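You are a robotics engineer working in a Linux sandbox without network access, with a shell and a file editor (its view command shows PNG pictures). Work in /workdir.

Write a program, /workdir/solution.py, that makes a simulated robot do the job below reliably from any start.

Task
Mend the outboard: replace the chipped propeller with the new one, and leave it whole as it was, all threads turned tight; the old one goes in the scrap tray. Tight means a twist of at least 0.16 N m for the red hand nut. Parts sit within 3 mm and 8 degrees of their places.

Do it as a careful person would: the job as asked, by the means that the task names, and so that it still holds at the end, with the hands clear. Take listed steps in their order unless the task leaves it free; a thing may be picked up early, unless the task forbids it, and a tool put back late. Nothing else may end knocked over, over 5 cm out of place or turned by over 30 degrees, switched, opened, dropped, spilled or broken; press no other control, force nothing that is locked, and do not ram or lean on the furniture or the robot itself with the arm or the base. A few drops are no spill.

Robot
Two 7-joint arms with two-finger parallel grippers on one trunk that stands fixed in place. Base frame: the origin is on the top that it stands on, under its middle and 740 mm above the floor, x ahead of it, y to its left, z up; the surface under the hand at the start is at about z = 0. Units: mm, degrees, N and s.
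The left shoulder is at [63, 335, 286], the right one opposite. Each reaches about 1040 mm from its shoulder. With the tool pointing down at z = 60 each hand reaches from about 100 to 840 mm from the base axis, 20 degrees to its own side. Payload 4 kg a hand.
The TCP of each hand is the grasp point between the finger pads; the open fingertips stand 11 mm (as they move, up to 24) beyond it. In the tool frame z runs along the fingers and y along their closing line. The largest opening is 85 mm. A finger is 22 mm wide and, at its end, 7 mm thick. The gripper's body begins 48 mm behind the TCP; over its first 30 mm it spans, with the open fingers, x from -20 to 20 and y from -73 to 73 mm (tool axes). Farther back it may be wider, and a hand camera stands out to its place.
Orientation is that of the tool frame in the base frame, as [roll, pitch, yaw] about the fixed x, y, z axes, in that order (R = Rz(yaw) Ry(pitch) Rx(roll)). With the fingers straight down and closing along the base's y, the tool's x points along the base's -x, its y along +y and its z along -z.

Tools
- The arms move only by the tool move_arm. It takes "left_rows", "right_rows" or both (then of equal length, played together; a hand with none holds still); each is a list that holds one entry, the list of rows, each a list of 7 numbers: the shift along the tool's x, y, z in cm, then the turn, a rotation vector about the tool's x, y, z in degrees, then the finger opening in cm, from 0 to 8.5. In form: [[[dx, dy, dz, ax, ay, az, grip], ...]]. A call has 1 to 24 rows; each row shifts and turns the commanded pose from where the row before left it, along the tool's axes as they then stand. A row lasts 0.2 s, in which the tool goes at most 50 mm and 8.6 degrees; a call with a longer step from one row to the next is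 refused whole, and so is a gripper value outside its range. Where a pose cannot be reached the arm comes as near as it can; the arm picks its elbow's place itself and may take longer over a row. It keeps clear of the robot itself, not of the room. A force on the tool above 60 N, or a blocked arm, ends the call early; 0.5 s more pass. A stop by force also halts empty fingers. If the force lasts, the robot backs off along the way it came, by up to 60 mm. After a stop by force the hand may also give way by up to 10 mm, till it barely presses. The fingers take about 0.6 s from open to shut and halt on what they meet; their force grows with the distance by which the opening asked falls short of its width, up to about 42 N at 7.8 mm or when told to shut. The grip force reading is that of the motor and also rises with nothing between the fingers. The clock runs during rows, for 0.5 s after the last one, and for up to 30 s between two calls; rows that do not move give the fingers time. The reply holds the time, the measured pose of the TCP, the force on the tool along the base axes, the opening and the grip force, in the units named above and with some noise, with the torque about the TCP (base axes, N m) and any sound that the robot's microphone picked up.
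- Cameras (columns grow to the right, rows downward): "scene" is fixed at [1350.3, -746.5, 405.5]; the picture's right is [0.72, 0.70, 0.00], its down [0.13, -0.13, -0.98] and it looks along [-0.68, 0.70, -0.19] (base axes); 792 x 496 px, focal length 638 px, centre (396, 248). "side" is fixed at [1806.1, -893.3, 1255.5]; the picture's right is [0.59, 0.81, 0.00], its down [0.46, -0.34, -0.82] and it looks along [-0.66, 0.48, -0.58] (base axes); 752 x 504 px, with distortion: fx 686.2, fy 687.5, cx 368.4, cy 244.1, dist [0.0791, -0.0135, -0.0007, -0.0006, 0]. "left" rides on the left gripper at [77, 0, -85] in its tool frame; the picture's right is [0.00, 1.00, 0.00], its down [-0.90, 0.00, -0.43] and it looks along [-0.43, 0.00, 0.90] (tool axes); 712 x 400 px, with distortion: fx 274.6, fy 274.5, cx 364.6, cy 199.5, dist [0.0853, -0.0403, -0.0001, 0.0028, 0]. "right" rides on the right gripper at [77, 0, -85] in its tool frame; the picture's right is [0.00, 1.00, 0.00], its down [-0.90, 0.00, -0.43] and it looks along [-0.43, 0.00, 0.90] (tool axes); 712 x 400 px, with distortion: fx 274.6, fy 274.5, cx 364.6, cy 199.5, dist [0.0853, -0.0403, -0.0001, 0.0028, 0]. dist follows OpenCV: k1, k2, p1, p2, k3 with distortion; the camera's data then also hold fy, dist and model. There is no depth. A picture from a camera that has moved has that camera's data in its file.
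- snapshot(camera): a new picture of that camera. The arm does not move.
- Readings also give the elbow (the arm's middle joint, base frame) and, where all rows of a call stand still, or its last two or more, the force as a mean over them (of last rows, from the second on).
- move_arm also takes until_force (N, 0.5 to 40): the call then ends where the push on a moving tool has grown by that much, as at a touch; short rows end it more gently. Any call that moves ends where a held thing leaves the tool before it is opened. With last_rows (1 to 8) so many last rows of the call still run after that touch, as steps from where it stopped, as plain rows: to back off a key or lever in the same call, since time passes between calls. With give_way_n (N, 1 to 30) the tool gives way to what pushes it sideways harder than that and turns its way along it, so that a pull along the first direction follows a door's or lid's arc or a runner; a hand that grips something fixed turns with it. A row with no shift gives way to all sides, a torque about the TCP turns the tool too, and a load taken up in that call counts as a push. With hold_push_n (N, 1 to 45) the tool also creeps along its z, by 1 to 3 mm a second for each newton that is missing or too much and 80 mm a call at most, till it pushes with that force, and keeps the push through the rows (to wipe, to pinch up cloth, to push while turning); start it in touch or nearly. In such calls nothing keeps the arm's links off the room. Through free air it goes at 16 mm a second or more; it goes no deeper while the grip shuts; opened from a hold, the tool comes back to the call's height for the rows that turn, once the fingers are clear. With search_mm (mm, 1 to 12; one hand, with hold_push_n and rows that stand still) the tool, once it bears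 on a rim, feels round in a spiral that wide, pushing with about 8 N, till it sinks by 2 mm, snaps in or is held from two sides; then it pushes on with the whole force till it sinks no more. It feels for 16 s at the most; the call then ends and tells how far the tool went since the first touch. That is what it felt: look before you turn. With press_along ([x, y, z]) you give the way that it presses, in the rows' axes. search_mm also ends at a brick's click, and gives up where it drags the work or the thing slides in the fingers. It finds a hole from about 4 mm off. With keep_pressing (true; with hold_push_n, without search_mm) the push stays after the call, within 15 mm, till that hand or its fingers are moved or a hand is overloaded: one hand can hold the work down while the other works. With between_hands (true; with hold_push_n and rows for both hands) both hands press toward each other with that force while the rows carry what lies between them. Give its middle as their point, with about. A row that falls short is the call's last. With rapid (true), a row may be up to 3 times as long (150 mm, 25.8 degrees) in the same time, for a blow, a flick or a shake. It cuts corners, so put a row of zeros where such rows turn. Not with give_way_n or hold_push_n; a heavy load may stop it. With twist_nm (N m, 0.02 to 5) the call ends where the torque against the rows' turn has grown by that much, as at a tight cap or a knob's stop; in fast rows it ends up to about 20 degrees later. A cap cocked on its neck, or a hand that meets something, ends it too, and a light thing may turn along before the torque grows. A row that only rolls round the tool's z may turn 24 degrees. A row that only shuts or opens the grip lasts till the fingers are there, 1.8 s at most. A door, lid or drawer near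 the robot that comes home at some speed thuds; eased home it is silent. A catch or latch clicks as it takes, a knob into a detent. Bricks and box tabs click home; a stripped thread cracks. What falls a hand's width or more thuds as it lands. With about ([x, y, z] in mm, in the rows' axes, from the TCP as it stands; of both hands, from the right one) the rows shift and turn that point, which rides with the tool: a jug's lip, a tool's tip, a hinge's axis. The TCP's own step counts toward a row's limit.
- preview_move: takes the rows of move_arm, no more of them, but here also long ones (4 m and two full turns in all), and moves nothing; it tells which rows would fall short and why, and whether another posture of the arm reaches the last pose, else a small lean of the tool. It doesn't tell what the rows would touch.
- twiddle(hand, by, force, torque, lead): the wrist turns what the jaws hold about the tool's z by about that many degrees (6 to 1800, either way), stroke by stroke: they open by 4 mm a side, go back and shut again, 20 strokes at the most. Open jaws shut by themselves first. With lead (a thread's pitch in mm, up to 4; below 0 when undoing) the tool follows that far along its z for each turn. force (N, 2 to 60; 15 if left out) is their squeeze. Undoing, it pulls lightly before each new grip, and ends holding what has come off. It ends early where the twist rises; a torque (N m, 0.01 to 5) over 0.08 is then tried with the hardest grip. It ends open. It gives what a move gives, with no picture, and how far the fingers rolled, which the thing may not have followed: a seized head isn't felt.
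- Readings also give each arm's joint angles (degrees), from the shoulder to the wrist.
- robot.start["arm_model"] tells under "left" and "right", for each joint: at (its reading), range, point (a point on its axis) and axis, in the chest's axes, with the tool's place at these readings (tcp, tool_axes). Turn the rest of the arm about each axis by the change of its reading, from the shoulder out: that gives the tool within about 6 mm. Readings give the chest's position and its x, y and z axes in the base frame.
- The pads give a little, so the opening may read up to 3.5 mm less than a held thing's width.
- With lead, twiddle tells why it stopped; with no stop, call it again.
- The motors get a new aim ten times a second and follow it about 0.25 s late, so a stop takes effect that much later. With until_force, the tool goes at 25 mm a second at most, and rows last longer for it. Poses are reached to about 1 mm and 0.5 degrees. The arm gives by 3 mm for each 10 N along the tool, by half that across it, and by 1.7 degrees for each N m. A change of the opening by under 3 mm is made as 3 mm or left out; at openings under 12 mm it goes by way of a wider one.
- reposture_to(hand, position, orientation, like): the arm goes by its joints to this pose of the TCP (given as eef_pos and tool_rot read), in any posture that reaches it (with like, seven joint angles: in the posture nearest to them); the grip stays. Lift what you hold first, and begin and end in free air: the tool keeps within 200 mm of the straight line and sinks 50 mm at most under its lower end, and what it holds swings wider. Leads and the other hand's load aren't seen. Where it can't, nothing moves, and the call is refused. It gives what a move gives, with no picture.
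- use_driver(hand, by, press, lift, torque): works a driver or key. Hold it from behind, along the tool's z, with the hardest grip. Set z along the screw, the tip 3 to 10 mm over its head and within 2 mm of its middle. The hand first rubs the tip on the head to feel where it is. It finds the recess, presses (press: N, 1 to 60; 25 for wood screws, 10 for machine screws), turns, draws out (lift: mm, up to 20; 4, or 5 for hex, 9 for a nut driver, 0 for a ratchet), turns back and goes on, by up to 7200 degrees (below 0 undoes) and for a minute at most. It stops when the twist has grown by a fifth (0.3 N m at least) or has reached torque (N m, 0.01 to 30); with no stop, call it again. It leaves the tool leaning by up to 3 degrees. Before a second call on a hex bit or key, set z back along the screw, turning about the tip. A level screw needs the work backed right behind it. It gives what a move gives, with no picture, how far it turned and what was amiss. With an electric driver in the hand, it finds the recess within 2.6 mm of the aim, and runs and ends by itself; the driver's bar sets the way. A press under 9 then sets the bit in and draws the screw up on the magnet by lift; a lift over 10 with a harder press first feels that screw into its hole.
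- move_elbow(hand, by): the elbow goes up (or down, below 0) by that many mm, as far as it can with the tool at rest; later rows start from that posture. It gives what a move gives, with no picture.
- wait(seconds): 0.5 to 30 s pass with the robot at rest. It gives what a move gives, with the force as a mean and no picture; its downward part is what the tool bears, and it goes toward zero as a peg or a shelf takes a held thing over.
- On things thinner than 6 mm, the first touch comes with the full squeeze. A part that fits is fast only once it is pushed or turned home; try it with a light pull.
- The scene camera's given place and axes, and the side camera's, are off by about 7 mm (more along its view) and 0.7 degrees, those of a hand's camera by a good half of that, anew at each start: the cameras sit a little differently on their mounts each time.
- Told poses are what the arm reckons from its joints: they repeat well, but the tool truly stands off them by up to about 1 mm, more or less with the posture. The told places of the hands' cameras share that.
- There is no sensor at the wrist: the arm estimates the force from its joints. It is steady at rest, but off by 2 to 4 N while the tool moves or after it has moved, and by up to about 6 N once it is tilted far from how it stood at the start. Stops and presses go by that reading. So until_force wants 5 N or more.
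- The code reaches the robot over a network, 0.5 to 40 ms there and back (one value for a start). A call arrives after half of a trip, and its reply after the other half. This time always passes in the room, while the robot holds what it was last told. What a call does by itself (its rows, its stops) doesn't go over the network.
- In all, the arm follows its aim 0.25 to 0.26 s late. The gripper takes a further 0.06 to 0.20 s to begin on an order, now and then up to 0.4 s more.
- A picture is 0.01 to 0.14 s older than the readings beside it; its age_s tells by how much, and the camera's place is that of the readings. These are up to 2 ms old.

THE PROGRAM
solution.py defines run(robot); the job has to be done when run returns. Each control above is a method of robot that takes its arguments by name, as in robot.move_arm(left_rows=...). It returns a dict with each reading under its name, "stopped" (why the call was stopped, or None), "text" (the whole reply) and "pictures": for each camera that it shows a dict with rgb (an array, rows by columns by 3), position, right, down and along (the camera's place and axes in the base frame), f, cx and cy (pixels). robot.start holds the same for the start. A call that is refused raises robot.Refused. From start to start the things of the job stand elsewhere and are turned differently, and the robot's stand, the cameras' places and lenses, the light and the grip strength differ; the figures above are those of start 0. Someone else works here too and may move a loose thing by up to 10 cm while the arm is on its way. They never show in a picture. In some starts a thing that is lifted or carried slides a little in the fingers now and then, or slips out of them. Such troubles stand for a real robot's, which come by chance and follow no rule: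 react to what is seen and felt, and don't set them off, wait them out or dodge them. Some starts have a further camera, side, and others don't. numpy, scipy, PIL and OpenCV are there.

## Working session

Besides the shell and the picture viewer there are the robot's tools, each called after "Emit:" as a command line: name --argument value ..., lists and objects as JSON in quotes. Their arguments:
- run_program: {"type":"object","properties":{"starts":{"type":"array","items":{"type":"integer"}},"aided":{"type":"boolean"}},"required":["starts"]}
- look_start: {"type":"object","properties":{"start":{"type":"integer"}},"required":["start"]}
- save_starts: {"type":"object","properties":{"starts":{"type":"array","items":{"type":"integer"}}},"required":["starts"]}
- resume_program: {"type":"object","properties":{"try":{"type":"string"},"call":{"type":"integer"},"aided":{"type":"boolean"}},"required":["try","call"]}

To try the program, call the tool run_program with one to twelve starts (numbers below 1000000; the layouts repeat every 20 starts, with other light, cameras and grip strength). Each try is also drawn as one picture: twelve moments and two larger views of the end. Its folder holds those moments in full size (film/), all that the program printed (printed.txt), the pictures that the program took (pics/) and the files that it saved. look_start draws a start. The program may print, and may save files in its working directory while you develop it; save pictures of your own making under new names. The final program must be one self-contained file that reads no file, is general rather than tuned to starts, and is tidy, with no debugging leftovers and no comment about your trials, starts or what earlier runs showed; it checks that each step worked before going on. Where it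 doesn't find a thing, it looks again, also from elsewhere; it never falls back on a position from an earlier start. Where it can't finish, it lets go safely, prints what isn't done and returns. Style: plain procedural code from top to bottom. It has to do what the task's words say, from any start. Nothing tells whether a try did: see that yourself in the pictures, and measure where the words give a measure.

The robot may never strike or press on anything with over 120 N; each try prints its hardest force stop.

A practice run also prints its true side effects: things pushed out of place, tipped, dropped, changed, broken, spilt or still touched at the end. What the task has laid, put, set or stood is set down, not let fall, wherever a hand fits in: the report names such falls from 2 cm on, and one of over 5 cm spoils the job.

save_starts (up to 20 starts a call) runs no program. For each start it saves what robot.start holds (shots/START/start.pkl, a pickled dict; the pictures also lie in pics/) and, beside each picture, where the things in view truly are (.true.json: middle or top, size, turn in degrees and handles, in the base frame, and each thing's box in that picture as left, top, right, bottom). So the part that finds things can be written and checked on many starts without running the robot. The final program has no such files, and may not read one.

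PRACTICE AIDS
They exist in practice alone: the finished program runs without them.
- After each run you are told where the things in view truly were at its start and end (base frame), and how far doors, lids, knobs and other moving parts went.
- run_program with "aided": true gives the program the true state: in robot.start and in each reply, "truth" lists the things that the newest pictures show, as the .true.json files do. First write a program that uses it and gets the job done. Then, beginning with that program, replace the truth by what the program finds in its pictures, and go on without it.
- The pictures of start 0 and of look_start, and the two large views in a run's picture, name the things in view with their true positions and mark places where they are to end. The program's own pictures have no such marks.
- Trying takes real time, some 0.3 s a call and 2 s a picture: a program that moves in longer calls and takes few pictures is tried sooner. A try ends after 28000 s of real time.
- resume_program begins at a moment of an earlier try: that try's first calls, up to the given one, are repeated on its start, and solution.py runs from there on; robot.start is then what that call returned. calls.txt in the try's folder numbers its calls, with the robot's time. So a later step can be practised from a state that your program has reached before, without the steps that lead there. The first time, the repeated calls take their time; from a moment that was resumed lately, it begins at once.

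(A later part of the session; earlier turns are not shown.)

View /workdir/runs/050_start1019/film.png

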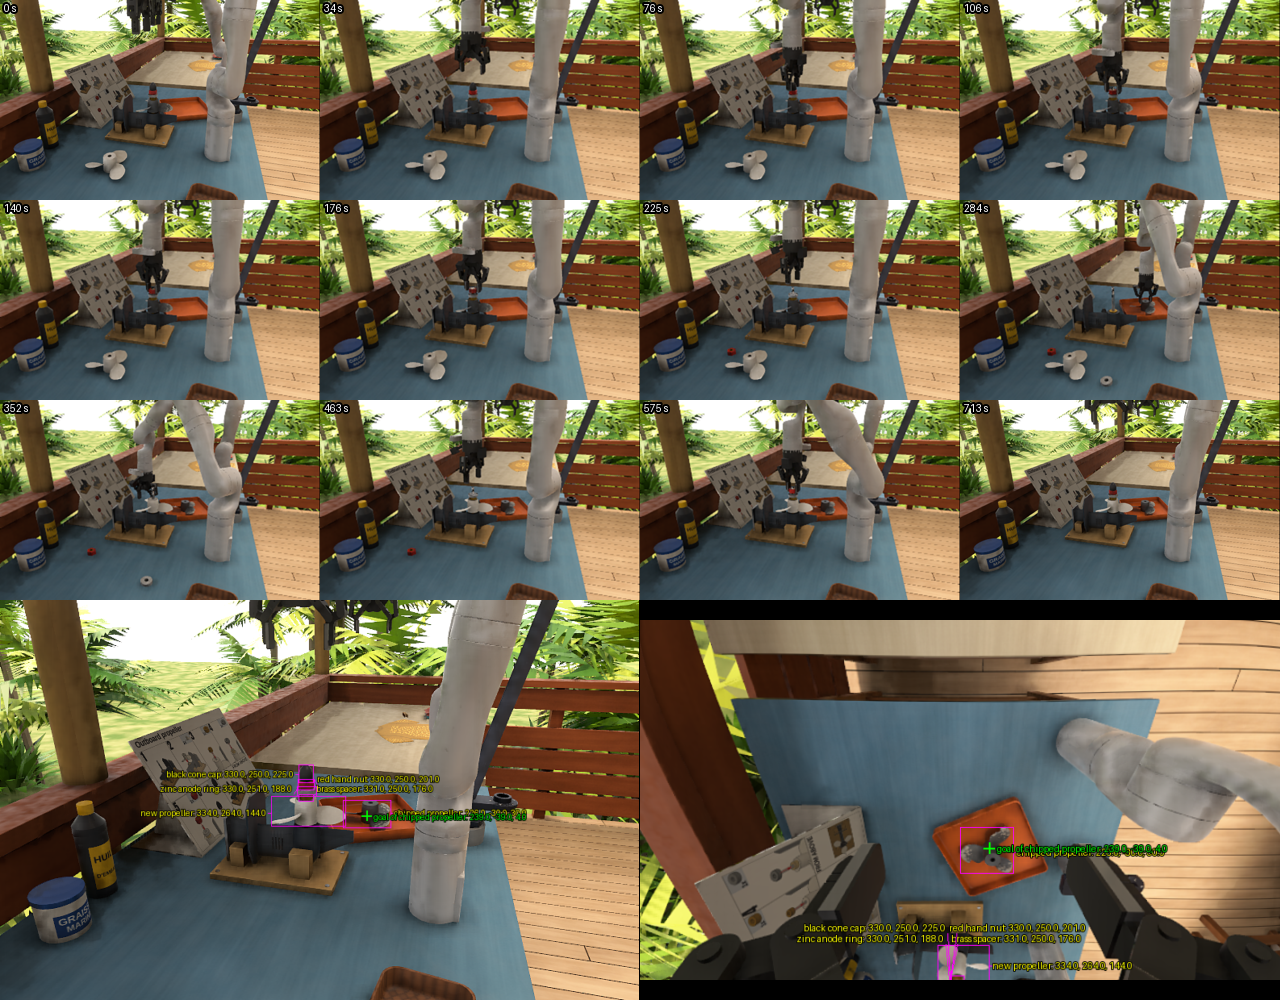

